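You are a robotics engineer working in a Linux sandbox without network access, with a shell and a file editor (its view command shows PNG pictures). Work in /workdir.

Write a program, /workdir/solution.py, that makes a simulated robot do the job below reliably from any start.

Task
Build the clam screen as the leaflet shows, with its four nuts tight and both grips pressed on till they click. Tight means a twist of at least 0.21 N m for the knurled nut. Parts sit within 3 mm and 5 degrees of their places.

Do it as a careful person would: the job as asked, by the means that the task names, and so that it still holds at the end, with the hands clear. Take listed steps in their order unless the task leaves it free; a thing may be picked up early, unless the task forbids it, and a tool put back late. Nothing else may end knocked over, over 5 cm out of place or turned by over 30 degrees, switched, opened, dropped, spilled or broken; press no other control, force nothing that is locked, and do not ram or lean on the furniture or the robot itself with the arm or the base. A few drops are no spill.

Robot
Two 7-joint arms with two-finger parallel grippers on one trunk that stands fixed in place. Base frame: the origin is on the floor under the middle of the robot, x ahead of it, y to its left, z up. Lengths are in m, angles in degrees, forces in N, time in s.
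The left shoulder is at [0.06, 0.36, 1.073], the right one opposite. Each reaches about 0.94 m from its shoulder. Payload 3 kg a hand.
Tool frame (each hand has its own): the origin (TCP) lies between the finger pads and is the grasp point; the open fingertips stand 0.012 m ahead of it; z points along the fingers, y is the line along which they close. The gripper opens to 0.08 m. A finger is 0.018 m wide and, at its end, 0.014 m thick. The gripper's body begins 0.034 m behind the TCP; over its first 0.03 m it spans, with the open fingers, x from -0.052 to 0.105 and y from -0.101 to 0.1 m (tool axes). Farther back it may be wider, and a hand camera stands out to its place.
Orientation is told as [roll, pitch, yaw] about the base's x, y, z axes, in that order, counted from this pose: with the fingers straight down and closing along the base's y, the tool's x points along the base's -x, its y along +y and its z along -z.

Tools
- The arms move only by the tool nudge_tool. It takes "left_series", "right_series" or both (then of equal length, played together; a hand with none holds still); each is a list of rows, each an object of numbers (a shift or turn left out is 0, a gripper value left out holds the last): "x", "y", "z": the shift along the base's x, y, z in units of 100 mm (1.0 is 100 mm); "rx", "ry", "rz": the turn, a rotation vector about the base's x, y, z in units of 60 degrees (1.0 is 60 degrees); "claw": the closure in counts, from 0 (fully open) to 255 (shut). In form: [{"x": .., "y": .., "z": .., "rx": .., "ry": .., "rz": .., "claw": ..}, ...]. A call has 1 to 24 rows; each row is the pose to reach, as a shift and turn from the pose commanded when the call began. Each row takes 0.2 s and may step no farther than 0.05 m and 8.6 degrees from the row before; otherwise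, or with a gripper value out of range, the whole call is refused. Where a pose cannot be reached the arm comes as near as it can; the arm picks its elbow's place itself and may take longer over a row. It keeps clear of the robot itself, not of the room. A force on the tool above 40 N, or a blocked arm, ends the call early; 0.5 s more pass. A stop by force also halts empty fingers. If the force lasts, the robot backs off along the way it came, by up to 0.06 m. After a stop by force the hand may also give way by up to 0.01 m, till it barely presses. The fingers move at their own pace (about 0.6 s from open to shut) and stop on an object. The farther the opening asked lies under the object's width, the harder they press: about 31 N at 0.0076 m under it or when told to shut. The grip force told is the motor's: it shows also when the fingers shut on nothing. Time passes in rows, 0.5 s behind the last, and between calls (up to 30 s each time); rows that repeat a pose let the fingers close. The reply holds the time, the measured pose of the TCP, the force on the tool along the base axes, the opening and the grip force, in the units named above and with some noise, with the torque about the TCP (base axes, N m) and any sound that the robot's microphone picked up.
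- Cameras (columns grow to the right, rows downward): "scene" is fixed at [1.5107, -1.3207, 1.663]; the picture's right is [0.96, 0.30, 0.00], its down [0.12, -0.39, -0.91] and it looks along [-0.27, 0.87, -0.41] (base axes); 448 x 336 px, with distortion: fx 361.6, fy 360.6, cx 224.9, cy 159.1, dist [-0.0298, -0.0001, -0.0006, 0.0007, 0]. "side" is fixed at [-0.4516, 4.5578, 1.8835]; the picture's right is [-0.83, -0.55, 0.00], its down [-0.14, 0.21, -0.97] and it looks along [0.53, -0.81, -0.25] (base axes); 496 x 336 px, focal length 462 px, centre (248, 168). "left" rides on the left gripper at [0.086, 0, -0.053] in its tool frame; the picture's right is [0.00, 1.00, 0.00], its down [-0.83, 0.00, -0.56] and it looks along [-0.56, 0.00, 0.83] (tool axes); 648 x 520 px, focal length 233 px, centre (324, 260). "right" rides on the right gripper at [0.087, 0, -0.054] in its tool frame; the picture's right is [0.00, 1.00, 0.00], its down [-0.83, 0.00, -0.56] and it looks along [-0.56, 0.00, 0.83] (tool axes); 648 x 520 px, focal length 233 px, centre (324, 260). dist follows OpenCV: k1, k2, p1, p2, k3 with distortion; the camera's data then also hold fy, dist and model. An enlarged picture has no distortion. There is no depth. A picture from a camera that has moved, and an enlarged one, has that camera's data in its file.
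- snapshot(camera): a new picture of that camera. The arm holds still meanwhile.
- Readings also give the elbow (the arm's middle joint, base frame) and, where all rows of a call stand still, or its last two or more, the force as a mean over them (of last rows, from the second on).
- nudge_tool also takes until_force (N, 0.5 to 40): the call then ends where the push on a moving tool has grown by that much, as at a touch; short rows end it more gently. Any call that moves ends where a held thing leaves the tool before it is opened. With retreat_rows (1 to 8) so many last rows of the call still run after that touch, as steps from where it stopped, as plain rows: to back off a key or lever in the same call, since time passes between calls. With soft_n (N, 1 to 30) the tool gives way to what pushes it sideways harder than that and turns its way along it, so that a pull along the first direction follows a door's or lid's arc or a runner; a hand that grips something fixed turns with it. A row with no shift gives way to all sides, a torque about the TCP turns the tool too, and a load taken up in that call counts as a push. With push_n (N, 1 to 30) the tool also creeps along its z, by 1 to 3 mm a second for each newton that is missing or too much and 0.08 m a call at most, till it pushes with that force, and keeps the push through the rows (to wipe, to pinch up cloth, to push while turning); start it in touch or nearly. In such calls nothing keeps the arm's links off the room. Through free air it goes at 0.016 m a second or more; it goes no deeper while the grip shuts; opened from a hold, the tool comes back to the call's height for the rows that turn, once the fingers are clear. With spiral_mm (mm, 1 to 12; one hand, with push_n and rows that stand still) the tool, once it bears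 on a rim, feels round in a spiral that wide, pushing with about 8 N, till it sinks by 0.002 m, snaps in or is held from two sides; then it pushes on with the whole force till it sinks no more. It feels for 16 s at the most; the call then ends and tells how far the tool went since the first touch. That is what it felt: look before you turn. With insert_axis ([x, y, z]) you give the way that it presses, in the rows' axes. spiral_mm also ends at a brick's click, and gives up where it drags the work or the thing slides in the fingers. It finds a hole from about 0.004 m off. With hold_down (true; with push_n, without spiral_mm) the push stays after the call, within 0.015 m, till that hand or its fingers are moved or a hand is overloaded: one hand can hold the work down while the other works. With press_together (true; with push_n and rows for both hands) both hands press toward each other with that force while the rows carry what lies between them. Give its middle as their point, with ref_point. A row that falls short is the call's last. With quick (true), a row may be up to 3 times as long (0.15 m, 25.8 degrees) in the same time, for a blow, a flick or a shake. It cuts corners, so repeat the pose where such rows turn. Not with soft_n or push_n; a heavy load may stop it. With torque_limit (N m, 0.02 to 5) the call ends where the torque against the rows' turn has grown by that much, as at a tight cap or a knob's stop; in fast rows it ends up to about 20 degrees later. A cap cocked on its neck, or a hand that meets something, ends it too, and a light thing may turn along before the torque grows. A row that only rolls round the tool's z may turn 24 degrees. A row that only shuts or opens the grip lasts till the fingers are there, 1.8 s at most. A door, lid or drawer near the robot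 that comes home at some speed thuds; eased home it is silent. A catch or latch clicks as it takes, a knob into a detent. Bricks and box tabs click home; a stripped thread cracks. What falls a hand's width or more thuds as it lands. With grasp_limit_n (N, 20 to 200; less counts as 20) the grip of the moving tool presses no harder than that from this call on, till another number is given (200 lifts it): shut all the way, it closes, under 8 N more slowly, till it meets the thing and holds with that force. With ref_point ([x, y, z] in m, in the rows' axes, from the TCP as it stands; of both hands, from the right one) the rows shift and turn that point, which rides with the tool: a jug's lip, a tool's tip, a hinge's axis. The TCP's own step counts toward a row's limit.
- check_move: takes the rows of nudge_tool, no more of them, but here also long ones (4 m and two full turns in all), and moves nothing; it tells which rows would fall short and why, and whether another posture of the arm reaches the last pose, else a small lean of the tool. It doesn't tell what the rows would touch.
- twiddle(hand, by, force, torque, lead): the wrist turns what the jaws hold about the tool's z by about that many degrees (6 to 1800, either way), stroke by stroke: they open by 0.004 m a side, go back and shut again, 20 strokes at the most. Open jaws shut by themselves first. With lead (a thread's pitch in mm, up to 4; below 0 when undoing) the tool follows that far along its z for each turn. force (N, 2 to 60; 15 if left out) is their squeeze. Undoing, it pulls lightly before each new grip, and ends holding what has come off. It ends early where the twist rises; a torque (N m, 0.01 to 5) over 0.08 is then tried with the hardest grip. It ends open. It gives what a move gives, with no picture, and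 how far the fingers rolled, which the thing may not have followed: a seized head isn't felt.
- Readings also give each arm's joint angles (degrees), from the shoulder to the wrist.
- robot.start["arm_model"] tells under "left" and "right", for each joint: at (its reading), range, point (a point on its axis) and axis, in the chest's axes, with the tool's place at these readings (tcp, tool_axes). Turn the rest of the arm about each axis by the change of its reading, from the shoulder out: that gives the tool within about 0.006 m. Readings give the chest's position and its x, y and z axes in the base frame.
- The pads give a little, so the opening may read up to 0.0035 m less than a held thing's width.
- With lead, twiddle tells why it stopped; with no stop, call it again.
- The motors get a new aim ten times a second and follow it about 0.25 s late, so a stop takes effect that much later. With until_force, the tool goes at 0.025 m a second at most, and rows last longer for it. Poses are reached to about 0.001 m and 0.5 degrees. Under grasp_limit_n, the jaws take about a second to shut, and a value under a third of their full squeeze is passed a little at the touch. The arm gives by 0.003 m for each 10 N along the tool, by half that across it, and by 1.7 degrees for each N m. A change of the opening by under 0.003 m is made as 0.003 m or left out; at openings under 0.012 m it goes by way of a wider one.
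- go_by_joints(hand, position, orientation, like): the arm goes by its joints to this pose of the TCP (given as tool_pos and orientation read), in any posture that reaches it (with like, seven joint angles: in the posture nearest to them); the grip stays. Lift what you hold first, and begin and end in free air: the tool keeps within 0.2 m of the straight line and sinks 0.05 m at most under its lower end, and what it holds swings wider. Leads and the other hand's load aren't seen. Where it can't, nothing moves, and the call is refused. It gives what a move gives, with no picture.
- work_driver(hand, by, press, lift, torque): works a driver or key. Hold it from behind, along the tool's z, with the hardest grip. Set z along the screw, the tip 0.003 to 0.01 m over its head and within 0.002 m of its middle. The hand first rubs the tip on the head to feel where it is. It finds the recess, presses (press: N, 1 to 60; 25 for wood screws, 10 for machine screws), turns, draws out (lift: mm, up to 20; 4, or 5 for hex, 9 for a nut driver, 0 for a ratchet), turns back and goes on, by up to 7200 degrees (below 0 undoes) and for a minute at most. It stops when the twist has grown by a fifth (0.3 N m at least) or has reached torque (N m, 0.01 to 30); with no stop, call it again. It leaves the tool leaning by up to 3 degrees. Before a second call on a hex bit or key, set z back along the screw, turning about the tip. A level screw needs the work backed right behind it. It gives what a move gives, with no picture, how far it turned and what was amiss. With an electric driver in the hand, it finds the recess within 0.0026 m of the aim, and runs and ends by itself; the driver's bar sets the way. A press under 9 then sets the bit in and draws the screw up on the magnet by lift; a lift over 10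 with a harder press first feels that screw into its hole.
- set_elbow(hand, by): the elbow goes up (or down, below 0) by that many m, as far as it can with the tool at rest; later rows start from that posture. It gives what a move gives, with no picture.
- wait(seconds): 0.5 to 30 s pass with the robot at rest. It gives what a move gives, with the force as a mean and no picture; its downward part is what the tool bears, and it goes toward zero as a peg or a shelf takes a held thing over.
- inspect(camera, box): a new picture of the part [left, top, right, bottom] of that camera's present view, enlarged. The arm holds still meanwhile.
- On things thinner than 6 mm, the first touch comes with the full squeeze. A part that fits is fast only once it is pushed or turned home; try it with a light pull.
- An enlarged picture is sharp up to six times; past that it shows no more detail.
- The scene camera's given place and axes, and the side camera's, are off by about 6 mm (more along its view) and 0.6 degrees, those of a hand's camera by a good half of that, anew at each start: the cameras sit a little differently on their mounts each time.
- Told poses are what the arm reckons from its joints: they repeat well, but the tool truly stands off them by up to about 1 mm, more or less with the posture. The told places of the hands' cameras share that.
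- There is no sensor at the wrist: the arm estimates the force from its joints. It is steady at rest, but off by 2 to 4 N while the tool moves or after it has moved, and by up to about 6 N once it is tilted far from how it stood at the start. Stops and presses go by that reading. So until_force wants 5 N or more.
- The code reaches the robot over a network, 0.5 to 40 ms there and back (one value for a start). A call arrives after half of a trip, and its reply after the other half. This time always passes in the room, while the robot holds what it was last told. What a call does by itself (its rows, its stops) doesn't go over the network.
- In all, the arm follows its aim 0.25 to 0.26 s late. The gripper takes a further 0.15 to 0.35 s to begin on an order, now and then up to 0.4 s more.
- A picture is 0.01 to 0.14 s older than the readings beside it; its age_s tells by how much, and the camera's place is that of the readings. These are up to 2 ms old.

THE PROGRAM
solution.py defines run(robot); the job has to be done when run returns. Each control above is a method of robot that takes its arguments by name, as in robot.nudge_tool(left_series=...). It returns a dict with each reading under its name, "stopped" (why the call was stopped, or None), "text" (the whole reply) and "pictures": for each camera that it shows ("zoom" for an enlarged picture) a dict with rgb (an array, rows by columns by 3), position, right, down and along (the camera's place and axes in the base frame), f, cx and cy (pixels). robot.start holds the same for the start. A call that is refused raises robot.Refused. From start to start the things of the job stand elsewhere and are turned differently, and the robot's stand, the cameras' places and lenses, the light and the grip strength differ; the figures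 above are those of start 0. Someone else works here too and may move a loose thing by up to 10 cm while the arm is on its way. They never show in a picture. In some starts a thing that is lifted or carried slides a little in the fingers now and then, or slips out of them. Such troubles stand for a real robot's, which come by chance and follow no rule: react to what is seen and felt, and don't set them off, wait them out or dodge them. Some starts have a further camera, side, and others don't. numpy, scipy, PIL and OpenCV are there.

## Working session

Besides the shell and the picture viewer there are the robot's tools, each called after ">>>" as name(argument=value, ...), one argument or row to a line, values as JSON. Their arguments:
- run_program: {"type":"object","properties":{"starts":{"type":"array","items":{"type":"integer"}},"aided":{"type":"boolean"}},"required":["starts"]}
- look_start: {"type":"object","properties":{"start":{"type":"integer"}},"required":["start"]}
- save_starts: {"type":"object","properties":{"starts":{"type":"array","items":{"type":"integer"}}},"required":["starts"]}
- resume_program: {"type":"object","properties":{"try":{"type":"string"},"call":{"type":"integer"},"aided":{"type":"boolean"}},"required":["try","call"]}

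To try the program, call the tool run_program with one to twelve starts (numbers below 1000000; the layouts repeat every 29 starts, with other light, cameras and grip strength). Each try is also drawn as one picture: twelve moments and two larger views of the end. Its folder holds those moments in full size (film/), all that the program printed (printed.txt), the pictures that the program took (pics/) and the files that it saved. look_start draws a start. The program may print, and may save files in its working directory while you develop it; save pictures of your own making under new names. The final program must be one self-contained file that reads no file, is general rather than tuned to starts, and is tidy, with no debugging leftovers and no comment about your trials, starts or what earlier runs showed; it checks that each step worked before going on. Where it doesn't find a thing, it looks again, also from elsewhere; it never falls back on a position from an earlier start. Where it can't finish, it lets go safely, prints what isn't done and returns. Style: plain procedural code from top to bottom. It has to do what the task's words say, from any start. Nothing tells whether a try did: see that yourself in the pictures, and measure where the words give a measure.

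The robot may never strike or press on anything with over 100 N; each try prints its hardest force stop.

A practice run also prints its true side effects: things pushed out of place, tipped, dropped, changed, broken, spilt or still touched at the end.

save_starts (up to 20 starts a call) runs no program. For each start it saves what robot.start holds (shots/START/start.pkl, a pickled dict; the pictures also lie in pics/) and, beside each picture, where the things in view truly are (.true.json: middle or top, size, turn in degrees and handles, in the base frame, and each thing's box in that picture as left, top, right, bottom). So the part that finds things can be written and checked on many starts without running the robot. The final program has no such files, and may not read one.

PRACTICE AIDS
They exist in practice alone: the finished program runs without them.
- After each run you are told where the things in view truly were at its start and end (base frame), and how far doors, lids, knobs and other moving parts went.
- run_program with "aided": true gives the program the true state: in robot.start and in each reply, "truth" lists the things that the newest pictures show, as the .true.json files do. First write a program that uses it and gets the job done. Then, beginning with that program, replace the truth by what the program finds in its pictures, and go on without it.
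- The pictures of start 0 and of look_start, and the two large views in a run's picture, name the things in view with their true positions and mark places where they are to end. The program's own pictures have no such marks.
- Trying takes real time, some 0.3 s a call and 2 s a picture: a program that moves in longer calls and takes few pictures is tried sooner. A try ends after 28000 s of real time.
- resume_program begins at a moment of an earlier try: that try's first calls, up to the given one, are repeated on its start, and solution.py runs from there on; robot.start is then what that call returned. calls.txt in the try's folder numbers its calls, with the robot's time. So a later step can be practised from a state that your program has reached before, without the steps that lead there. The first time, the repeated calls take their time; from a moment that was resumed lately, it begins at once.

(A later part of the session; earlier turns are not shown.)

```bash
cd /workdir && sed -n 275,331p src/60_plan.py; sed -n 1,75p src/70_handle.py
```

```text
    """The cheapest (cost, hold, goal) that sets a part down at one of the goals."""
    pairs = [(hold, goal) for hold in holds for goal in goals]
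    if not pairs:
        return np.inf, None, None
    poses = [tool_pose(dict(goal, at=goal['at'] + UP * 0.003), levelled(hold)) for hold, goal in pairs]
    cost = strain(hand, poses, top, holds[0]['width'] + 0.006) + [hold['cost'] + goal.get('cost', 0) for hold, goal in pairs]
    return cost.min(), *pairs[cost.argmin()]


def best_plan(part, goals, top):
    """The cheapest (cost, hold, goal, hand) that takes a part and brings it to one of the goals."""
    return min([(*best_way(hand, ways_to_take(hand, part, False), goals, top), hand) for hand in SIDE], key=lambda plan: plan[0])


def free_spots(part, mover, user, top, keep_out):
    """Places to which one arm can move a small part, handy for the arm that will take it next, each with its cost."""
    radius = max(SIZE[part['kind']]) / 2
    gap = ndimage.distance_transform_edt(~((top > TABLE + 0.001) | keep_out | footprint(part, 0))) * CELL - radius
    inland = S['top'] - radius - 0.03 * (part['kind'] in FALLEN)
    reach = reach_from(user, GRID)
    cost = (100 * np.maximum(0.035 - gap, 0) + 50 * np.maximum(0.03 - inland, 0) + 30 * np.maximum(reach - 0.72, 0)
            + 10 * np.maximum(0.56 - reach, 0) + 2 * np.linalg.norm(GRID[..., :2] - part['at'][:2], axis=-1))
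    cost[(gap < 0.008) | (inland < 0.008) | (reach > 0.78) | (reach_from(mover, GRID) > 0.85)] = np.inf
    spots = []
    while len(spots) < 14 and np.isfinite(cost.min()):
        cell = np.unravel_index(cost.argmin(), cost.shape)
        spots.append((GRID[cell], cost[cell]))
        cost[np.linalg.norm(GRID - GRID[cell], axis=-1) < 0.05] = np.inf
    return spots


def shift_goals(part, mover, user, top, keep_out):
    """Poses in which to set a small part down, each with its cost and with how the part will lie `after` that.

    A fallen nut is best tipped back as far as a hand can lean: an upturned one then stands on edge, any other upright.
    """
    kind = part['kind']
    if kind == 'grip':
        turns = [(yaw, 0, min(abs(yaw), 100) / 50) for yaw in (0, 30, -30, 60, -60, 90, -90, 135, -135, 180)]
    else:
        turns = [(yaw, tipped, 0 if tipped else 8) for yaw in range(0, 360, 45) for tipped in {0, min(TILT[kind], 78)}]
    goals = []
    for spot, cost in free_spots(part, mover, user, top, keep_out):
        for yaw, tipped, extra in turns:
            lie = kind if not tipped else 'on edge' if kind == 'upturned' else 'nut'
            after = make_part(lie, *spot[:2], TABLE + rest_height(lie), bearing(user, spot) + yaw)
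            goals.append(dict(kind=kind, at=at_height(spot, TABLE + rest_height(kind, tipped)), after=after, cost=cost + extra,
                              axes=after['axes'] @ turn([0, -math.radians(tipped), 0])))
    for lie in {goal['after']['kind'] for goal in goals} & {'grip', 'on edge'}:
        some = [goal for goal in goals if goal['after']['kind'] == lie]
        hold = min(holds_for(lie, True), key=lambda hold: hold['cost'])
        poses = [tool_pose(goal['after'], hold) for goal in some]
        for goal, cost in zip(some, strain(user, poses, ndimage.maximum_filter(top, 5), hold['opening'])):
            goal['cost'] += min(cost, 5)
    return goals


# ---------------------------------------------------------------- getting about

def home(hand):
    return np.array([0.45, 0.42 * SIDE[hand], 1.05]), tool(90 * SIDE[hand])


def load_points(hand):
    """Points of the hand and of what it holds, in the tool's frame."""
    shapes = [BODY[::3], finger_points(0.08)]
    if S['hold'][hand]:
        length, width, height = SIZE[S['hold'][hand]['kind']]
        box = lattice((-length / 2, length / 2), (-width / 2, width / 2), (-height / 2, height / 2), step=0.03)
        shapes.append(placed(S['hold'][hand], box))
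    return np.concatenate(shapes)


def route(hand, stations, step):
    poses, start = [], S['aim'][hand]
    for station in stations:
        if np.linalg.norm(station[0] - start[0]) > 1e-4 or not np.allclose(station[1], start[1], atol=1e-3):
            poses += path(hand, start, station, step)
            start = station
    return poses + [stations[-1]]


def travel(hand, point, axes, width=None):
    """Rises clear of the work, crosses over, drawing the arm in where it must, and comes down to the pose."""
    for other in SIDE:
        if other != hand and np.linalg.norm(point - home(hand)[0]) > 0.001:
            park(other)
    shape = load_points(hand)
    tall = ndimage.maximum_filter(S['ground'], 15) > 0.9
    ends = [S['aim'][hand], (np.array(point, float), axes)]
    near_by = np.linalg.norm(ends[0][0] - ends[1][0]) < 0.15 and angle_between(ends[0][1], ends[1][1]) < 15
    safe = (0.812 if built('grip') else 0.79) + (0.02 if S['hold'][hand] else 0)
    for pull in (0, 0.05, 0.1, 0.15, 0.2):
        inward = [towards(bearing(hand, p)) * (0 if near_by else np.clip(reach_from(hand, p) - 0.76 + 2 * pull, 0, 0.1 + pull))
                  for p, _ in ends]
        gates = [(p - shift, r) for (p, r), shift in zip(ends, inward)]
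        swept = np.array([p + shape @ r.T for p, r in path(hand, *gates, 0.02)])
        if not tall[cell_of(swept)].any():
            break
    level = safe + max(-(shape @ r.T)[:, 2].min() for _, r in path(hand, *gates, 1) + ends)
    stations = [(at_height(p, max(p[2], level)), r) for p, r in (ends[0], *gates, ends[1])] + ends[1:]
    stopped = play({hand: route(hand, stations, 0.03 if S['hold'][hand] else 0.045)}, width)['stopped']
    if stopped:
        raise Trouble(stopped)
    settle(hand)


def park(hand):
    """Takes the hand home, by the joints where its posture is in the way."""
    if np.linalg.norm(S['aim'][hand][0] - home(hand)[0]) < 0.01:
        return
    try:
        travel(hand, *home(hand))
    except Trouble:
        if pose(hand)[0][2] < 0.81 or not repose(hand, *home(hand)):
            raise
    if np.abs(postures(hand, [home(hand)])[0][0] - reading(hand, 'joint angles')).max() > 25:
        repose(hand, *home(hand))


def survey_views(shift=0.):
    views = []
    for hand in sorted(SIDE, key=lambda hand: -np.linalg.norm(S['aim'][hand][0] - home(hand)[0])):
        for y in (0., 0.34):
            travel(hand, (0.63 + shift, (y + shift) * SIDE[hand], 1.03 - shift / 2), tool(0, 28), 0.08)
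            views.append(look(hand))
    return views


def calibrate(hand, marks):
    """Finds how the hand's camera sits on its mount from the holes of the nuts, seen from all round."""
    sign = SIDE[hand]
```

```bash
cd /workdir && cat src/40_fit.py src/50_find.py
```

```text
# ---------------------------------------------------------------- fitting outlines

def make_part(kind, x, y, z, yaw):
    return dict(kind=kind, at=np.array([x, y, z]), axes=spin(yaw))


def make_frame(place, rise=0.):
    return make_part('frame', *place[:2], TABLE + 0.01 + rise, place[2])


def place_of(part):
    return np.r_[part['at'][:2], heading(part['axes'][:, 0])]


def placed(part, points):
    return part['at'] + np.asarray(points) @ part['axes'].T


def corners(part):
    return placed(part, (np.indices((2, 2, 2)).reshape(3, -1).T - 0.5) * SIZE[part['kind']])


def apart(one, other):
    """How far two places of a part differ, at its ends."""
    ends = np.array([[1, 0, 0], [-1, 0, 0]]) * SIZE[one['kind']][0] / 2 * (one['kind'] != 'nut')
    return np.linalg.norm(placed(one, ends) - placed(other, ends), axis=1).max()


def rim_of(kind):
    """Points on a part's outline: x, y, the outward direction, and the outline's lowest and highest z."""
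    length, width, height = SIZE[kind]
    if kind == 'grip':
        return None
    if kind == 'nut':
        return np.array([[*towards(a)[:2] * 0.0135, *towards(a)[:2], -0.003, 0.009] for a in range(0, 360, 15)])
    if kind == 'frame':
        rows = [(u, 0.085 + s * 0.0115, 0, s) for u in np.arange(0.008, 0.121, 0.016) for s in (1, -1)]
        rows += [(0.138 + s * 0.0115, v, s, 0) for v in np.arange(0.012, 0.065, 0.01) for s in (1, -1)]
        levels = 0.009, 0.009
    elif kind == 'bar':
        rows = [(u, 0.005, 0, 1) for u in np.arange(0.004, 0.07, 0.008)] + [(0.0955, 0.0007, 1, 0)]
        levels = 0.0024, 0.0024
    else:
        along = [0.0165 + 0.033 * i + 0.004 * k for i in range(3) for k in range(-2, 3)] + list(np.arange(0.108, 0.145, 0.005))
        rows = [(u, width / 2, 0, 1) for u in along] + [(length / 2, v, 1, 0) for v in (0.002, width / 2 - 0.004)]
        levels = -height / 2 + 0.002 * (kind == 'red'), height / 2
    return np.array([(a * x, b * y, a * nx, b * ny, *levels) for x, y, nx, ny in rows for a in (1, -1) for b in (1, -1)])


def strip_rims(kind):
    """A strip's outline with its two holes, for close views."""
    top = SIZE[kind][2] / 2
    holes = [(*(towards(a)[:2] * 0.0035 + (u, 0)), *-towards(a)[:2], top, top)
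             for u in (-0.135, 0.135) for a in range(0, 360, 30)]
    return [(np.concatenate([rim_of(kind), holes]), (kind,))]


def flat_outline(rim, eye):
    """Points of a rim as they bound the part from the eye, with the outline's direction and the outward one."""
    facing = ((eye[:2] - rim[:, :2]) * rim[:, 2:4]).sum(1) > 0
    outward = rim[:, 2:5] * [1, 1, 0]
    return np.c_[rim[:, :2], np.where(facing, rim[:, 4], rim[:, 5])], np.cross(UP, outward), outward


def grip_outline(eye):
    """The same for a grip, which is round."""
    axis, near = np.array([1., 0, 0]), unit(eye * [0, 1, 1])
    side = np.cross(axis, near)
    rows = []
    for u in np.arange(-0.024, 0.028, 0.004):
        radius = np.interp(u, (-0.026, -0.015, 0.003), (0.0125, 0.0125, 0.011))
        cos = min(radius / (eye @ near), 1)
        for outward in (near * cos + sign * side * math.sqrt(1 - cos ** 2) for sign in (1, -1)):
            rows.append((axis * u + outward * radius, axis, outward))
    for sign, circles in ((1, [(0.03, 0.011)]), (-1, [(-0.03, 0.0085), (-0.026, 0.0125)])):
        for offset in np.linspace(-0.006, 0.006, 5):
            points = [axis * u + side * offset + near * half * math.sqrt(radius ** 2 - offset ** 2)
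                      for u, radius in circles for half in (1, -1)]
            point = max(points, key=lambda p: sign * unit(p - eye)[0])
            rows.append((point, unit(np.cross(axis, point)), axis * sign))
    return np.array(rows).transpose(1, 0, 2)


def edge_marks(view, image, part, rim, span):
    """The picture's edges near the outline: outline points, edge points, normals of their sight planes, grain."""
    eye = (view['eye'] - part['at']) @ part['axes']
    local, tangent, outward = grip_outline(eye) if rim is None else flat_outline(rim, eye)
    points, tangent, outward = placed(part, local), tangent @ part['axes'].T, outward @ part['axes'].T
    normal = unit(np.cross(tangent, points - view['eye']))
    normal *= np.sign((normal * outward).sum(1))[:, None]
    grain = np.abs((points - view['eye']) @ view['axes'][:, 2]) / view['f']
    offsets = np.linspace(-1, 1, 61) * (span + 4 * grain[:, None])
    probes = points[:, None] + normal[:, None] * offsets[..., None]
    shift = (tangent * np.minimum(3 * grain, 0.002)[:, None])[:, None]
    profile = np.mean([sample(view, image, probes + shift * d) for d in np.linspace(-1, 1, 5)], 0)
    drop = ndimage.gaussian_filter1d(-np.gradient(profile, axis=1), 2, axis=1)
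    best = (drop * (1 - 0.3 * np.linspace(-1, 1, 61) ** 2))[:, 5:-5].argmax(1) + 5
    near = np.abs(offsets - np.take_along_axis(offsets, best[:, None], 1)) < np.maximum(2.5 * grain, span / 5)[:, None]
    mass = np.maximum(drop, 0) * near
    edge = (mass * offsets).sum(1) / (mass.sum(1) + 1e-6)
    visible = in_sight(view, probes[:, ::10]).all(1)
    return local[visible], (points + normal * edge[:, None])[visible], normal[visible], grain[visible], mass.sum(1)[visible]


def fit(views, part, span, slack=(0.0005, 0.2), rims=None, drift=0.02):
    """The part moved onto its outline in the views, with the share of the outline that was seen.

    `slack` tells how far its height (m) and its tilt (degrees) may be off, `drift` how far its place.
    """
    rims = rims or [(rim_of(part['kind']), (MATERIAL[part['kind']],))]
    layers = [(view, layer(view, materials), rim) for view in views for rim, materials in rims]
    doubt = np.array([drift, drift, slack[0], 1e-4, math.radians(slack[1]), 1e-4 if part['kind'] == 'nut' else 10 * drift, 2e-4])
    total = np.zeros(7)
    for reach in (span, span, span / 2, 0.0015, 0.0015):
        marks = [edge_marks(view, image, part, rim, reach) for view, image, rim in layers]
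        local, edge, normal, grain, mass = (np.concatenate(column) for column in zip(*marks))
        if len(local) < 6:
            return dict(part, seen=0., miss=1.)
        gap = ((edge - placed(part, local)) * normal).sum(1)
        normal = normal @ part['axes']
        terms = np.c_[normal, np.cross(local, normal), grain / 0.001]
        noise = 0.00015 + 0.4 * grain + 0.0003 * np.abs(normal[:, 2])
        trust = ramp(mass, 0.2, 0.5) / noise ** 2
        step = np.zeros(7)
        for scale in np.geomspace(reach + 0.001, 0.0003, 8):
            weight = trust / (1 + ((gap - terms @ step) / (scale + noise)) ** 2) ** 2
            matrix = terms.T @ (terms * weight[:, None]) + np.diag(doubt ** -2)
            step = np.linalg.solve(matrix, terms.T @ (gap * weight) - np.r_[total[:6], 0] / doubt ** 2)
        total += step
        part = dict(part, at=placed(part, step[:3]), axes=part['axes'] @ turn(step[3:6]))
    miss = np.abs(gap - terms @ step) / noise
    return dict(part, seen=float(np.mean((miss < 2) & (mass > 0.3))), miss=float(np.mean(np.minimum(miss, 2) ** 2)))


# ---------------------------------------------------------------- finding the parts

def find_nuts(views, on_table):
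    brass = chart(views, 0.731, 'brass')
    spots = matches(brass, brass, lambda a, b: (np.hypot(a, b) < 0.012, np.abs(np.hypot(a, b) - 0.021) < 0.003),
                    0.025, 12, 0.35, on_table)
    spots = [spot for i, spot in enumerate(spots) if all(math.dist(spot[:2], other[:2]) > 0.02 for other in spots[:i])]
    return [fit(views, make_part('nut', x, y, 0.729, 0), 0.006, (0.003, 0.1)) for x, y, _, _ in spots]


def nut_shape(tilt):
    """A nut's disc and collar, each as the points of its two rims, about the nut's middle."""
    circle = np.array([towards(a) for a in range(0, 360, 20)])
    pieces = [np.r_[circle * radius + UP * low, circle * radius + UP * high]
              for radius, low, high in ((0.0135, -0.003, 0.009), (0.0065, -0.009, -0.003))]
    return np.array(pieces) @ turn([0, math.radians(tilt), 0]).T


def rest_height(kind, tipped=0):
    """How high the middle of a small part lies over the table; a nut may be tipped back by some degrees."""
    return -nut_shape(TILT[kind] - tipped)[..., 2].min() if kind in TILT else SIZE[kind][2] / 2


def brass_marks(view, plane):
    """1 where the view shows brass at the points, -1 where it doesn't, and between where another part may cover it."""
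    brass, cover = (sample(view, layer(view, materials), plane) for materials in (('brass',), ('steel', 'blue', 'red')))
    cover *= S['top'][cell_of(on_plane(view, project(view, plane), TABLE))] > 0
    return brass - (1 - brass) * (1 - 0.7 * cover)


def match_lies(views, middle, span, lies):
    """The lies of a nut, each shifted from the middle to where it best fills the silhouettes, and how well it `fills` them."""
    ticks = np.arange(-span - 0.03, span + 0.0301, 0.001)
    plane = middle + np.stack(np.broadcast_arrays(ticks[:, None], ticks[None], 0.), -1)
    weights = [(in_sight(view, plane) / (view['eye'][2] - middle[2]) ** 2).astype(np.float32) for view in views]
    brass = [brass_marks(view, plane) * weight for view, weight in zip(views, weights)]
    shapes = {kind: nut_shape(TILT[kind]) for kind in TILT}
    found = []
    for kind, z, axes in lies:
        part = dict(kind=kind, at=at_height(middle, z), axes=axes)
        masks = np.zeros((len(views), 61, 61), np.float32)
        for view, mask in zip(views, masks):
            for piece in on_plane(view, project(view, placed(part, shapes[kind])), middle[2]) - middle:
                cv2.fillConvexPoly(mask, cv2.convexHull(np.rint(piece[:, 1::-1] * 16000 + 480).astype(np.int32)), 1, shift=4)
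        score = sum(cv2.matchTemplate(image, mask, cv2.TM_CCORR) for image, mask in zip(brass, masks))
        i, j = np.unravel_index(score.argmax(), score.shape)
        area = sum((weight[i:i + 61, j:j + 61] * mask).sum() for weight, mask in zip(weights, masks))
        found.append(dict(part, at=at_height(plane[i + 30, j + 30], z), fills=score.max(), seen=float(score.max() / (area + 1))))
    return found


def fit_lie(views, nut, span):
    """Of the ways in which a nut can lie, on the table or lodged on other things, the one that the views show."""
    ways = [(kind, rest_height(kind), spin(heading(nut['axes'][:, 0]) + yaw)) for kind in TILT if kind != 'lodged'
            for yaw in (range(0, 360, 8) if TILT[kind] % 180 else (0,))]
    found = []
    for level in TABLE + np.array([0, 0.012, 0.02, 0.028, 0.038, 0.045]):
        lies = [(kind, level + rise, axes) for kind, rise, axes in ways]
        found += [(part['fills'] * (1 - 0.025 * (part['kind'] != 'nut') - 0.055 * (level > TABLE)), level, part)
                  for part in match_lies(views, at_height(nut['at'], level + 0.01), span, lies)]
    _, level, best = max(found, key=lambda entry: entry[0])
    note('lie', {k: '%.3f' % (max(f[0] for f in found if f[2]['kind'] == k) / _) for k in TILT if k != 'lodged'}, level)  #D
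    if level == TABLE and (best['kind'] == 'nut' or not footprint(S['frame'], 0.01)[cell_of(best['at'])]):
        return best
    tilts = [nut['axes'] @ turn(towards(yaw) * math.radians(tilt)) for tilt in range(0, 181, 15)
             for yaw in np.linspace(0, 360, max(1, round(24 * math.sin(math.radians(tilt)))), endpoint=False)]
    found = [part for z in best['at'][2] + np.arange(-0.009, 0.01, 0.003)
             for part in match_lies(views, at_height(best['at'], z), 0.01, [('lodged', z, axes) for axes in tilts])]
    return max(found, key=lambda part: part['fills'])


def fit_grip(views, grip, span):
    """Fits a grip both ways round and keeps the better one."""
    both = [fit(views, dict(grip, axes=grip['axes'] @ spin(yaw)), span, (0.0005, 0.5)) for yaw in (0, 180)]
    both[0]['other'], both[1]['other'] = both[1]['miss'], both[0]['miss']  #D
    return min(both, key=lambda part: part['miss'])


def find_grips(views, on_table):
    black = chart(views, 0.732, 'black') * np.where(on_table, 1, 0.5).astype(np.float32)
    taken = np.maximum(black, chart(views, 0.74, 'red', 'blue') * on_table)
    spots = matches(black, taken, oblong(0.058, 0.02, 0.012, True), 0.048, 4, 0.45, on_table)
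    return [dict(fit_grip(views, make_part('grip', x, y, 0.732, yaw), 0.005), score=score) for x, y, yaw, score in spots]


def misfit(views, strip):
    """Share of a notched strip's silhouette in which the views disagree with it."""
    edges = np.r_[-0.148, [0.033 * i + d for i in range(-3, 4) for d in (-0.005, 0.005)], 0.148]
    boxes = [[(u, v, z) for u in ends for v in (-0.011, 0.011) for z in (-0.008, 0 if i % 2 else 0.008)]
             for i, ends in enumerate(zip(edges, edges[1:]))]
    boxes = placed(strip, np.array(boxes) @ turn([math.pi / 2 * (strip['kind'] == 'tipped'), 0, 0]))
    probes = placed(strip, lattice((-0.12, 0.12), (-0.025, 0.025), (0, 0), step=0.0007))[None, ::3]
    wrong, count = 0, 1
    for view in views:
        shape = np.zeros(view['rgb'].shape[:2], np.uint8)
        for box in np.clip(project(view, boxes) - 0.5, -2e3, 2e3):
            cv2.fillConvexPoly(shape, cv2.convexHull(np.rint(box * 16).astype(np.int32)), 1, shift=4)
        inner, outer = (sample(view, f(shape, None), probes) > 0 for f in (cv2.erode, cv2.dilate))
        blue, visible = sample(view, layer(view, ('blue',)), probes) > 0.5, in_sight(view, probes)
        wrong += (visible & np.where(blue, ~outer, inner)).sum()
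        count += (visible & outer).sum()
    return wrong / count


def fit_notched(views, strip, span):
    """Fits a notched strip upright and on either side, and keeps the best."""
    fits = [fit(views, dict(strip, kind=kind, axes=strip['axes'] @ spin(yaw)), span, (0.02, 5))
            for kind, yaw in (('blue', 0), ('tipped', 0), ('tipped', 180))]
    note('lie', ['%.3f %.2f' % (misfit(views, part), part['seen']) for part in fits])  #D
    return min(fits, key=lambda part: misfit(views, part) + 0.003 * (part['kind'] == 'tipped'))


def fit_clamp(views, strip, span):
    """Fits a clamp strip flat and on edge, and keeps the better."""
    base = strip['at'] - UP * SIZE[strip['kind']][2] / 2
    fits = [fit(views, dict(strip, kind=kind, at=base + UP * SIZE[kind][2] / 2), span, (0.02, 5)) for kind in ('red', 'edged')]
    note('lie', ['%.2f %.2f' % (part['seen'], part['miss']) for part in fits])  #D
    return max(fits, key=lambda part: part['seen'] - 0.05 * (part['kind'] == 'edged'))


def notches_up(views, strip):
    """Whether the dark notches show along the top of a strip that lies flat."""
    probes = placed(strip, [[(0.033 * i + d, 0, 0.008) for d in np.linspace(-0.012, 0.012, 25)] for i in range(-3, 4)])
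    shades = [np.log(sample(view, view['rgb'][..., 2], probes)[in_sight(view, probes).all(1)] + 4.) for view in views]
    depths = [np.median(np.median(shade, 1) - np.percentile(shade, 10, axis=1)) for shade in shades if len(shade) > 1]
    return max(depths, default=1) > 0.08


def find_strips(views, on_table, kind):
    image = chart(views, 0.738, kind) * on_table
    spots = matches(image, image, oblong(0.296, 0.018, 0.012), 0.162, 2, 0.4, on_table)
    strips = [fit(views, make_part(kind, x, y, 0.736, yaw), 0.012, (0.02, 5)) for x, y, yaw, _ in spots]
    return [(fit_notched if kind == 'blue' else fit_clamp)(views, strip, 0.005) for strip in strips]


def fit_bar(views, bar):
    """Fits a bar from afar, at the height of its rack unless it clearly lies otherwise."""
    free, racked = fit(views, bar, 0.008, (0.02, 5)), fit(views, bar, 0.008)
    return racked if free['at'][2] > 0.73 and racked['seen'] > 0.75 * free['seen'] else free


def find_bars(views, on_table):
    steel = chart(views, 0.738, 'steel') * (1 - cv2.dilate(chart(views, 0.738, 'blue'), disc(0.008)))
    thin = steel - cv2.morphologyEx(steel, cv2.MORPH_OPEN, disc(0.009))
    inland = on_table & (ndimage.minimum_filter(S['top'], (1, 15)) > 0.013)
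    spots = matches(thin, thin, oblong(0.19, 0.008, 0.008), 0.105, 9, 0.42, inland)
    return [dict(fit_bar(views, make_part('bar', x, y, 0.738, yaw)), score=score) for x, y, yaw, score in spots]


def built(*kinds):
    """The seats that hold their part."""
    return [seat for seat in S['seats'] if seat['filled'] and seat['kind'] in (kinds or NEEDED)]


def loose(*kinds):
    return [part for part in S['loose'] if part['kind'] in kinds]


def frame_rims():
    """Outline of the frame, with the topmost strip in place of a long side that is covered."""
    rim = rim_of('frame')
    rims = []
    for v in (-0.085, 0.085):
        for seat in [seat for seat in built('blue', 'red') if seat['at'][1] * v > 0][-1:]:
            rims.append((rim_of(seat['kind']) + [0, v, 0, 0, seat['at'][2], seat['at'][2]], (seat['kind'],)))
            rim = rim[(rim[:, 3] == 0) | (rim[:, 1] * v < 0)]
    return rims + [(rim, ('steel',))]


def find_frame(views):
    image = chart(views, 0.74, 'steel', 'blue', 'red')
    for x, y, yaw, _ in matches(image, image, ring, 0.2, 1, 0.3, S['top'] > 0.03):
        before = heading(S['frame']['axes'][:, 0]) if 'frame' in S else 90
        frame = fit(views, make_frame((x, y, before + wrap(yaw - before, 180))), 0.008, rims=frame_rims())
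        if frame['seen'] > 0.4:
            return frame
    raise Trouble('the frame is not in sight')


def on_frame(seat, frame=None):
    frame = frame or S['frame']
    return dict(seat, at=placed(frame, seat['at']), axes=frame['axes'] @ seat['axes'])


def footprint(part, margin):
    local = np.abs((GRID - at_height(part['at'], 0)) @ spin(heading(part['axes'][:, 0])))
    return (local[..., 0] < SIZE[part['kind']][0] / 2 + margin) & (local[..., 1] < SIZE[part['kind']][1] / 2 + margin)


def is_seated(views, seat):
    """Whether the views show a part in its seat; a nut or grip that is out of their sight counts as it did before."""
    goal = on_frame(seat)
    if seat['kind'] in ('nut', 'grip'):
        rise, radius, material = (0.007, 0.009, 'brass') if seat['kind'] == 'nut' else (0.02, 0.005, 'black')
        probes = goal['at'] + UP * rise + np.array([[towards(a) * radius for a in range(0, 360, 30)]])
        shares = [sample(view, layer(view, (material,)), probes).mean() for view in views if in_sight(view, probes).all()]
        note('seated', seat['kind'], np.round(shares, 2))  #D
        return bool(min(shares) > 0.6) if shares else seat['filled']
    found = fit(views, goal, 0.005, (0.001, 0.5))
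    aside = np.abs((corners(found) - corners(goal)) @ goal['axes'][:, 1]).max()
    note('seated', seat['kind'], len(views), '%.2f %.1f' % (found['seen'], aside * 1000))  #D
    return found['seen'] > 0.35 and aside < 0.005


def resting(part):
    """The part, raised where it would reach into the table."""
    return dict(part, at=at_height(part['at'], max(part['at'][2], TABLE + SIZE[part['kind']][2] / 2 - 0.0005)))


def next_seat():
    return next((seat for seat in S['seats'] if not (seat['filled'] and seat['fast'])), None)


def without(views, seats):
    return [dict(view, hidden=[corners(on_frame(seat)) for seat in seats]) for view in views]


def find_loose(views, kind):
    on_table = S['top'] > 0
    if kind == 'bar':
        return find_bars(without(views, built('bar')), on_table & (np.min([reach_from(hand, GRID) for hand in SIDE], 0) < 0.92))
    if kind == 'nut':
        views = without(views, built('nut'))
        nuts = [fit_lie(views, nut, 0.02) for nut in find_nuts(views, on_table | on_table.any(1)[:, None])]
        return [dict(nut, score=on_table[cell_of(nut['at'])]) for nut in nuts]
    if kind == 'grip':
        return find_grips(without(views, built()), on_table)
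    return find_strips(without(views, built(kind)), on_table, kind)


def likeness(part):
    """How much what was found looks like its part; less where a hand has looked or felt for one in vain."""
    return part['seen'] + part.get('score', 0) - 0.15 * sum(np.linalg.norm(part['at'] - spot) < 0.025 for spot in S['in_vain'])


def take_stock(views):
    """Finds the frame, the loose parts and what else stands on the table."""
    S['frame'] = find_frame(views)
    seat = next_seat()
    if seat:
        seat['filled'] = is_seated(views, seat)
    S['loose'] = []
    for kind in NEEDED:
        missing = NEEDED[kind] - len(built(kind))
        kept = []
        for part in sorted(find_loose(views, kind) if missing else [], key=likeness, reverse=True):
            if part['seen'] > 0.35 and all(np.linalg.norm(part['at'] - other['at']) > 0.012 for other in kept):
                kept.append(resting(part))
        S['loose'] += kept[:missing]
    views = without(views, built())
    racks = chart(views, 0.73, 'black') * (S['top'] > 0.006) > 0.5
    for part in [S['frame']] + loose('grip'):
        racks &= ~footprint(part, 0.006)
    bare = chart(views, TABLE, 'table', 'red', 'blue', 'black')
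    behind = (GRID[..., 0] > 0.85) & (S['top'] > 0).any(0)
    tall = cv2.morphologyEx(((bare < 0.5) & behind).astype(np.uint8), cv2.MORPH_OPEN, disc(0.025)) > 0
    S['ground'] = np.where(tall & ~footprint(S['frame'], 0.01), 0.95, np.where(ndimage.binary_opening(racks), 0.732, TABLE))
    note('stock', brief(S['frame']), ''.join(part['kind'][:2] + ' ' for part in S['loose']), [errors(part) for part in S['loose']])  #D
```

```bash
cd /workdir && cat src/20_see.py src/30_chart.py; cat dev.py ed.py st.py e12.py e13.py e5.py ls.sh sg.sh
```

```text
# ---------------------------------------------------------------- cameras

EYE = np.array([0.0865, 0, -0.0535])
CAMERA = np.array([[0, -0.8267, -0.5627], [1, 0, 0], [0, -0.5627, 0.8267]])


def mounted(view, error=None):
    """The view with its camera's pose: that of the tool, put right by the mount's shift and turn and by the arm's sag."""
    error = np.r_[S['mount'][view['hand']], S['sag'][view['hand']]] if error is None else error
    point, axes = view['told'][0] - UP * error[6], view['told'][1]
    return dict(view, tool=(point, axes), eye=point + axes @ (EYE + error[:3]), axes=axes @ CAMERA @ turn(error[3:6]), layers={})


def project(view, points):
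    local = (points - view['eye']) @ view['axes']
    return local[..., :2] / np.maximum(local[..., 2:], 1e-3) * view['f'] + [view['cx'], view['cy']]


def on_plane(view, pixels, z):
    flat = (np.asarray(pixels, float) - [view['cx'], view['cy']]) / view['f']
    ray = np.concatenate([flat, np.ones_like(flat[..., :1])], -1) @ view['axes'].T
    return view['eye'] + ray * (z - view['eye'][2]) / np.minimum(ray[..., 2:], -1e-6)


def sample(view, image, points):
    pixels = (project(view, points) - 0.5).astype(np.float32)
    return cv2.remap(image, pixels[..., 0], pixels[..., 1], cv2.INTER_LINEAR, borderMode=cv2.BORDER_REPLICATE)


def look(hand):
    picture = act('snapshot', camera=hand)['pictures'][hand]
    told = reading(hand, 'tool_pos'), pose(hand)[1]
    view = mounted(dict(picture, hand=hand, told=told, width=float(reading(hand, 'gripper_width'))))
    keep(view)  #D
    return view


def eye_pose(point, axes, distance, pixel=(324, 260)):
    """TCP pose that shows a point at the given pixel and distance."""
    ray = CAMERA @ unit(np.array([pixel[0] - 324, pixel[1] - 260, 233.]))
    return point - axes @ (EYE + ray * distance), axes


def hole_at(view, guess, span, radius=0.0037):
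    """Middle of the dark hole within `span` of the guess, on the guess's level, or None."""
    ticks = np.arange(-span - 0.008, span + 0.0081, 0.00025)
    grid = guess + np.stack(np.broadcast_arrays(ticks[:, None], ticks[None], 0.), -1)
    image = view['rgb'].max(2).astype(np.float32)
    patch = sample(view, image, grid)
    reach = np.hypot(*np.mgrid[-28:29, -28:29]) * 0.00025
    core, rim = (cv2.filter2D(patch, -1, k / k.sum()) for k in
                 (reach < radius - 0.0003, (reach > radius + 0.0007) & (reach < 0.007)))
    depth = (1 - core / np.maximum(rim, 1))[32:-32, 32:-32]
    if depth.max() < 0.3:
        return None
    middle = grid[32:-32, 32:-32].reshape(-1, 3)[depth.argmax()]
    spokes = np.array([towards(a) for a in np.arange(32) * 11.25])
    radii, each = np.arange(0.001, 0.0071, 0.0001), np.arange(32)
    terms = np.c_[spokes[:, :2], np.ones(32)]
    for _ in range(3):
        profile = sample(view, image, middle + spokes[:, None] * radii[:, None])
        level = (np.median(profile[:, -12:], axis=1) + np.percentile(profile[:, :15], 30)) / 2
        dark = profile < level[:, None]
        good = dark.any(1) & ~dark[:, -1]
        if good.sum() < 20:
            return None
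        last = np.minimum(len(radii) - 1 - dark[:, ::-1].argmax(1), len(radii) - 2)
        rise = np.maximum(profile[each, last + 1] - profile[each, last], 1e-3)
        edge, weight = radii[last] + 0.0001 * (level - profile[each, last]) / rise, good * 1.
        for _ in range(4):
            circle = np.linalg.lstsq(terms * weight[:, None], edge * weight, rcond=None)[0]
            miss = edge - terms @ circle
            weight = good / np.sqrt(1 + (miss / 0.0002) ** 4)
        middle = middle + [circle[0], circle[1], 0]
    return middle if abs(circle[2] - radius + 0.0002) < 0.0009 and np.median(np.abs(miss)) < 0.0003 else None


# ---------------------------------------------------------------- colours and the chart of the table

CELL = 0.002
GRID = np.stack(np.meshgrid(np.arange(0.44, 1.06, CELL), np.arange(-0.84, 0.76, CELL), [0.], indexing='ij'), -1)[:, :, 0]


def cell_of(points):
    index = np.rint((np.asarray(points)[..., :2] - GRID[0, 0, :2]) / CELL).astype(int)
    return np.clip(index[..., 0], 0, GRID.shape[0] - 1), np.clip(index[..., 1], 0, GRID.shape[1] - 1)


def raw_tones(rgb):
    red, green, blue = np.log(rgb.astype(np.float32) + 4).transpose(2, 0, 1)
    return np.stack([red - green, blue - (red + green) / 2, (red + green + blue) / 3], -1)


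def learn_table(view):
    """Notes the table's own colour as this camera shows it."""
    tones = sample(view, raw_tones(view['rgb']), GRID[80:250:2, 170:-150:2] + UP * TABLE).reshape(-1, 3)
    usual = np.median(tones, 0)
    for _ in range(3):
        usual = np.median(tones[np.abs(tones - usual)[:, :2].max(1) < 0.06], 0)
    S['usual'][view['hand']] = usual


def in_sight(view, points):
    """Which points lie in the picture and aren't hidden by the hand or by the view's `hidden` shapes."""
    origin, axes = view['tool']
    free = np.zeros(view['rgb'].shape[:2], np.uint8)
    free[2:-2, 2:-2] = 1
    half = view['width'] / 2
    shapes = [[(x, sign * (half + y), z) for x in (-0.013, 0.013) for y, z in
               ((-0.004, 0.017), (0.017, 0.017), (-0.004, -0.02), (0.034, -0.036), (0.004, -0.036))] for sign in (1, -1)]
    shapes.append([(x, y, z) for x in (-0.06, 0.033) for y in (-0.11, 0.11) for z in (-0.029, -0.05)])
    for shape in [origin + np.array(shape) @ axes.T for shape in shapes] + view.get('hidden', []):
        outline = project(view, shape)
        cv2.fillConvexPoly(free, cv2.convexHull(np.clip(outline, -2e4, 2e4).astype(np.int32)), 0)
    return (sample(view, free, points) > 0) & ((points - view['eye']) @ view['axes'][:, 2] > 0.01)


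def ramp(value, low, high):
    return np.clip((value - low) / (high - low), 0, 1)


def paint(tone, name):
    """How much the tones look like a material, from 0 to 1."""
    red, cool, light = tone[..., 0], tone[..., 1], tone[..., 2]
    if name == 'red':
        return ramp(red, 0.45, 0.8)
    if name == 'blue':
        return ramp(cool - 0.5 * red, 0.45, 0.8)
    if name == 'brass':
        return ramp(-cool - 0.8 * np.maximum(red - 0.15, 0), 0.15, 0.4)
    plain = ramp(np.abs(red), 0.35, 0.2)
    if name == 'black':
        return ramp(-light, 0.6, 0.9) * plain * ramp(cool, -0.1, 0.0)
    if name == 'dark':
        return plain * (ramp(-light, 0.2, 1.4) + ramp(cool, -0.02, 0.25) * ramp(-light, 0.3, 0.6)) * 0.6
    if name == 'steel':
        return ramp(cool, 0.02, 0.1) * ramp(cool - 0.5 * red, 0.65, 0.5) * plain * ramp(light, -1.0, -0.65)
    return ramp(np.hypot(red, cool), 0.09, 0.05) * ramp(light, -1.0, -0.7)


def chart(views, z, *materials):
    """Where the materials show on the level z, each cell taken mostly from the steepest view."""
    points = GRID + UP * z
    total, weights = 0, 1e-9
    for view in views:
        weight = in_sight(view, points) * unit(view['eye'] - points)[..., 2] ** 20
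        total = total + sample(view, layer(view, materials), points) * weight
        weights = weights + weight
    return (total / weights).astype(np.float32)


def layer(view, materials):
    if materials not in view['layers']:
        tone = raw_tones(view['rgb']) - S['usual'][view['hand']]
        view['layers'][materials] = np.max([paint(tone, name) for name in materials], 0)
    return view['layers'][materials]


def table_top(views):
    """Distance of each cell from the table's rim, zero off the table."""
    labels, _ = ndimage.label(ndimage.binary_opening(chart(views, TABLE, 'table') > 0.5, iterations=3))
    large = np.isin(labels, 1 + np.flatnonzero(np.bincount(labels[:, 210:-190].ravel())[1:] > 3000))
    hull = cv2.convexHull(cv2.findNonZero(large.astype(np.uint8)))
    return ndimage.distance_transform_edt(cv2.fillConvexPoly(np.zeros(large.shape, np.uint8), hull, 1)) * CELL


def matches(image, taken, shape, radius, count, least, allowed):
    """Places (x, y, yaw, score) where `image` fills a shape and `taken` leaves the zones round it empty.

    shape(along, across) gives the zones, the filled one first, from the distances to its middle.
    """
    size = int(radius / CELL) + 1
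    x, y = np.mgrid[-size:size + 1, -size:size + 1] * CELL
    rows, columns = np.nonzero(image > 0.5)
    found = []
    if not len(rows):
        return found
    window = np.s_[max(0, rows.min() - size):rows.max() + size, max(0, columns.min() - size):columns.max() + size]
    best, angles = np.full(image[window].shape, -1.), np.zeros(image[window].shape)
    for yaw in np.arange(0, 180, 180 / size):
        cos, sin, _ = towards(yaw)
        zones = shape(np.abs(x * cos + y * sin), np.abs(y * cos - x * sin))
        means = [cv2.filter2D(source[window], -1, zone / zone.sum(), borderType=cv2.BORDER_CONSTANT)
                 for source, zone in zip((image, taken, taken), zones)]
        score = means[0] - np.max(means[1:], 0)
        angles[score > best] = yaw
        best = np.maximum(best, score)
    best[~allowed[window]] = -1
    while len(found) < count and best.max() > least:
        cell = np.unravel_index(best.argmax(), best.shape)
        found.append((*GRID[window][cell][:2], angles[cell], best[cell]))
        along, across, _ = np.abs((GRID[window] - GRID[window][cell]) @ spin(angles[cell])).transpose(2, 0, 1)
        same_way = np.abs(wrap(angles - angles[cell], 180)) < 20
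        best[shape(along / 1.6, across / 1.6)[0] & same_way | shape(along * 1.5, across)[0]] = -1
    return found


def oblong(length, width, gap, ends=False):
    def zones(along, across):
        along, across = along - length / 2, across - width / 2
        core, beyond = (along < 0) & (across < 0), np.maximum(along, across) < gap
        if ends:
            return core, beyond & (across > 0.002) & (along < 0), beyond & (along > 0.003) & (across < 0)
        return core, beyond & ~core
    return zones


def ring(along, across):
    off = np.abs(np.maximum(along - 0.138, across - 0.085))
    return off < 0.01, (off > 0.013) & (off < 0.025)


def disc(radius):
    size = int(radius / CELL)
    return (np.hypot(*np.mgrid[-size:size + 1, -size:size + 1]) * CELL <= radius).astype(np.uint8)


import pickle,sys,traceback
_LOGF=open('log.txt','w'); _VIEWS=[]; _T={'truth':[],'n':0}
np.set_printoptions(precision=4,suppress=True,linewidth=250)
_NAME={'lodged':'knurled nut','leaning':'knurled nut','on edge':'knurled nut','upturned':'knurled nut','tipped':'notched strip','edged':'clamp strip','frame':'screen frame','blue':'notched strip','red':'clamp strip','bar':'screen bar','nut':'knurled nut','grip':'hand grip'}
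def note(*a):
    _LOGF.write('[%d c%d %.0fs] '%(len(_VIEWS),_T['n'],S['reading']['time_s'])+' '.join('%.4g'%x if isinstance(x,float) else str(x) for x in a)+'\n'); _LOGF.flush()
def watch(name,r):
    _T['n']+=1
    if name=='snapshot': _T['truth']=r.get('truth') or []
    if r.get('stopped') and not any(k in r['stopped'] for k in ('as much as was asked','torque asked','left the','torque grew','twist')): note('!! STOP',[f.name for f in traceback.extract_stack()[-6:-3]],r['stopped'][:200])
    for l in r['text'].splitlines():
        if l.startswith('heard') or 'left the' in l or 'slip' in l: note('!!',name,l[:200])
def where():
    return ' < '.join(f.name for f in traceback.extract_tb(sys.exc_info()[2])[:0:-1])
def errors(p):
    c=[t for t in _T['truth'] if t['name']==_NAME[p['kind']]]
    if not c: return '-'
    t=min(c,key=lambda t:np.linalg.norm(t['centre']-p['at']));e=(np.array(t['centre'])-p['at'])*1000
    if p['kind']=='frame': e[2]=0
    if np.abs(e).max()>40: return 'X'
    dy=wrap(t['yaw']+(90 if p['kind']=='bar' else 0)-heading(p['axes'][:,0]),180)
    return 'E%.0f,%.0f,%.0f'%tuple(e)+('' if p['kind']=='nut' else ' y%.0f'%dy)+' t%d'%t['tilt']
def extra(r):
    std=('time_s','left_','right_','chest','left joints','right joints','truth','stopped')
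    return ' | '.join(l for l in r['text'].split('\n') if not l.startswith(std))[:260]
def show(h,tag=''):
    r=S['reading']; d=(pose(h)[0]-S['aim'][h][0])*1000
    note(tag,h[0],pose(h)[0],'off',d.round(1),'F',r[h+'_contact_force'],'T',r[h+'_wrist_torque'],'w',r[h+'_gripper_width'],r[h+'_grasp_force'],(r['stopped'] or '')[:90],extra(r))
def brief(p):
    return '%s %s y%.2f t%.1f%s'%(p['kind'],p['at'],heading(p['axes'][:,0]),np.degrees(np.arcsin(np.clip(p['axes'][2,0],-1,1))),' seen %.2f miss %.2f'%(p['seen'],p.get('miss',0)) if 'seen' in p else '')+(' other %.2f'%p['other'] if 'other' in p else '')
def keep(v):
    v={k:x for k,x in v.items() if k not in('layers','rgb')}|{'png':cv2.imencode('.png',v['rgb'],[cv2.IMWRITE_PNG_COMPRESSION,1])[1],'truth':_T['truth'],'held':S['hold'][v['hand']],'frame':S.get('frame'),'filled':[s['filled'] for s in S['seats']]}
    _VIEWS.append(v)
def dump(name='state'):
    pickle.dump({k:v for k,v in S.items() if k!='robot'},open(name+'.pkl','wb'))
def checkpoint(name):
    note('CHECKPOINT',name); dump(name)
def restore(robot,path):
    S.update(pickle.load(open(path,'rb'))); S.setdefault('in_vain',[]); S['robot']=robot; S['reading']=robot.start if 'left_tool_pos' in robot.start else S['reading']
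def guarded(f):
    def run(robot):
        try: f(robot)
        except Exception: note(traceback.format_exc()); print(traceback.format_exc()[-300:])
        finally: note('END'); dump(); pickle.dump(_VIEWS,open('views.pkl','wb'))
    return run
def print(*a):
    if not str(a[0]).startswith('Looking'): sys.stdout.write(' '.join(map(str,a))[:int(400 if 'Error' in str(a[0]) else 60)]+'\n')
def sub(f,a,b,n=1):
    f='/workdir/src/'+f if not f.startswith('/') else f
    import glob; f=glob.glob(f+'*')[0]
    s=open(f).read(); assert s.count(a)>=1,(f,a); assert n==0 or s.count(a)==n,(f,a,s.count(a)); open(f,'w').write(s.replace(a,b))
def func(f,name,new):
    import glob,re; f=glob.glob('/workdir/src/'+f+'*')[0]; s=open(f).read()
    i=s.index('def '+name+'('); m=re.search(r'\n\n\n',s[i:]); j=i+m.end() if m else len(s)
    open(f,'w').write(s[:i]+(new.strip('\n')+'\n\n\n' if new.strip() else '')+s[j:])
def add(f,new):
    import glob; f=glob.glob('/workdir/src/'+f+'*')[0]; open(f,'a').write(new.strip('\n')+'\n\n\n')
import pickle,glob,numpy as np,cv2,os
from ds import grid
def lib():
    g={}
    exec(''.join(open(f).read() for f in sorted(glob.glob('/workdir/src/*.py'))),g); return g
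def state(run):
    return pickle.load(open(glob.glob(f'/workdir/runs/{run}{"" if "start" in run else "*"}/state.pkl')[0],'rb'))
def rect(g,v,origin,ex,ey,nx,ny,res,tick=0.005):
    a=(np.arange(nx)-nx/2+.5)*res;b=(np.arange(ny)-ny/2+.5)*res
    P=np.array(origin)+a[None,:,None]*np.array(ex)-b[:,None,None]*np.array(ey)
    im=g['sample'](v,v['rgb'],P).copy()
    im=np.clip(255*(im/255.)**0.8,0,255).astype(np.uint8)
    for i in range(-100,101):
        for j in range(-100,101):
            x=int(nx/2+i*tick/res);y=int(ny/2-j*tick/res)
            if 0<=x<nx and 0<=y<ny: im[y,x]=(0,255,0);
            if i==0 and j==0: cv2.drawMarker(im,(x,y),(255,0,0),cv2.MARKER_CROSS,9)
    return im
def views(run):
    V=pickle.load(open(glob.glob(f'/workdir/runs/{run}{"" if "start" in run else "*"}/views.pkl')[0],'rb'))
    class L(list):
        def __getitem__(s,i):
            if isinstance(i,slice): return [s[k] for k in range(*i.indices(len(s)))]
            v=list.__getitem__(s,i);return dict(v,rgb=cv2.imdecode(v['png'],1),layers={})
    return L(V)
class R: start=pickle.load(open('/workdir/shots/0/start.pkl','rb'))
def setup(run,name='state'):
    g=lib();g['S'].update(pickle.load(open(glob.glob(f'/workdir/runs/{run}{"" if "start" in run else "*"}/{name}.pkl')[0],'rb')));g['S']['robot']=R;g['S'].setdefault('in_vain',[])
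    np.set_printoptions(precision=4,suppress=True,linewidth=200)
    g['note']=print;g['brief']=lambda p:'%s %s y%.2f t%.1f%s'%(p['kind'],p['at'],g['heading'](p['axes'][:,0]),np.degrees(np.arcsin(p['axes'][2,0])),' seen %.2f miss %.2f'%(p['seen'],p.get('miss',0)) if 'seen' in p else '')
    return g,g['S'],views(run)
def overlay(g,v,part,rims=None,span=0.0015,z=2,im=None):
    im=cv2.resize(v['rgb'],None,fx=z,fy=z,interpolation=cv2.INTER_CUBIC) if im is None else im
    for rim,m in rims or [(g['rim_of'](part['kind']),(g['MATERIAL'][part['kind']],))]:
        l,e,n,gr,mass=g['edge_marks'](v,g['layer'](v,m),part,rim,span)
        for a,b,c in zip(g['project'](v,g['placed'](part,l))*z,g['project'](v,e)*z,mass):
            cv2.circle(im,tuple(int(x) for x in a),3,(0,255,0),1)
            if c>0.3: cv2.circle(im,tuple(int(x) for x in b),1,(255,255,0),-1)
    return im
def inhand(g,v,hold):
    p,a=v['tool'];return dict(hold,at=p+a@hold['at'],axes=a@hold['axes'])
import glob
def _exp(robot):
    fs=glob.glob('/workdir/runs/047_start66[23]/stock*.pkl')
    f=min(fs,key=lambda f:abs(pickle.load(open(f,'rb'))['reading']['time_s']-robot.start['time_s']))
    st=robot.start; restore(robot,f); note('RESTORED',f)
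    if 'arm_model' not in st: st.update({k:v for k,v in pickle.load(open('/workdir/shots/0/start.pkl','rb')).items() if k in('arm_model',)})
    work()
def screw_down(hand,seat):
    seat['fast']=True; move(hand,S['aim'][hand][0]+UP*0.04,step=0.02)
run=guarded(_exp)
_fasten=fasten
def fasten(seat):
    _fasten(seat)
    if len(built('red'))==2 and all(s['fast'] for s in built('red')): raise KeyError('enough')
_lift=lift; _play=play; _N={}; _R=[]; _ARM=[]
def lift(hand):
    _lift(hand)
    if not _R: _R.append(np.random.default_rng(int(abs(S['frame']['at'][1])*1e6)))
    r=_R[0]; k=S['hold'][hand]['kind']; _ARM.clear()
    if k in ('blue','bar','red') or k=='grip' and len(built('nut'))==4 or k=='nut' and len(built('red'))==2 and sys._getframe(1).f_code.co_name=='fill':
        n=_N[k]=_N.get(k,0)+1
        if k+'*' not in _N: _N[k+'*']={'blue':[1,3],'bar':[r.integers(1,8)],'red':[1,3],'grip':[1,3],'nut':[r.integers(1,5)]}[k]
        if n in _N[k+'*']: _ARM.append((k,int(r.integers(1,9))))
def play(series,width=None,**o):
    if not _ARM or len(series)>1 or not S['hold'][list(series)[0]]: return _play(series,width,**o)
    (hand,poses),=series.items(); kind,k=_ARM.pop(); poses=poses[:k+3]; k=max(0,len(poses)-3)
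    origin,start=S['aim'][hand]
    rows=[dict(zip(('x','y','z','rx','ry','rz'),map(float,[*(p-origin)*10,*Rotation.from_matrix(a@start.T).as_rotvec(degrees=True)/60]))) for p,a in poses]
    for row in rows[k:]: row['claw']=claw_for(S['hold'][hand]['width']+0.012)
    act('nudge_tool',**{hand+'_series':rows}); S['aim'][hand]=pose(hand)
    note('!! DROP',kind,k,pose(hand)[0])
    set_jaws(hand,0.06); set_jaws(hand,0)
    raise Trouble('dropped')
def screw_down(hand,seat):
    seat['fast']=True; move(hand,S['aim'][hand][0]+UP*0.04,step=0.02)
run=guarded(run)
run=guarded(run)
#!/bin/bash
python3 lg.py $1 2500 | sed 's/|[LR]ba@[0-9]* *//g; s/|sh@[0-9]* //g; s/!heard: snap!/S/g; s/|[LR]nu@[0-9]* [3-7]\.[0-9] tw tw tw T /N/g; s/|[LR]gr@[0-9]* [0-9.]* t-*[0-9.]* S p-*[0-9.]* /G/g; s/|[LR][br][le]@[0-9]*  /s/g; s/! [0-9]* ([a-z]* hand): the held thing left t[a-z]*! <<stopped in row [0-9]* ([a-z]* hand): the held[a-z ]*/<<DROP/g' | cut -c1-${2:-700}
#!/bin/bash
# sg.sh run from to [width]: log lines between two view counts
awk -v a=$2 -v b=$3 '{n=substr($1,2)+0; if($1~/^\[/ && n>=a && n<=b && $4!="CHECKPOINT") print}' /workdir/runs/$1/log.txt | sed 's/ s\]/]/; s/head pan.*//; s/  */ /g' | cut -c1-${4:-230}
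```

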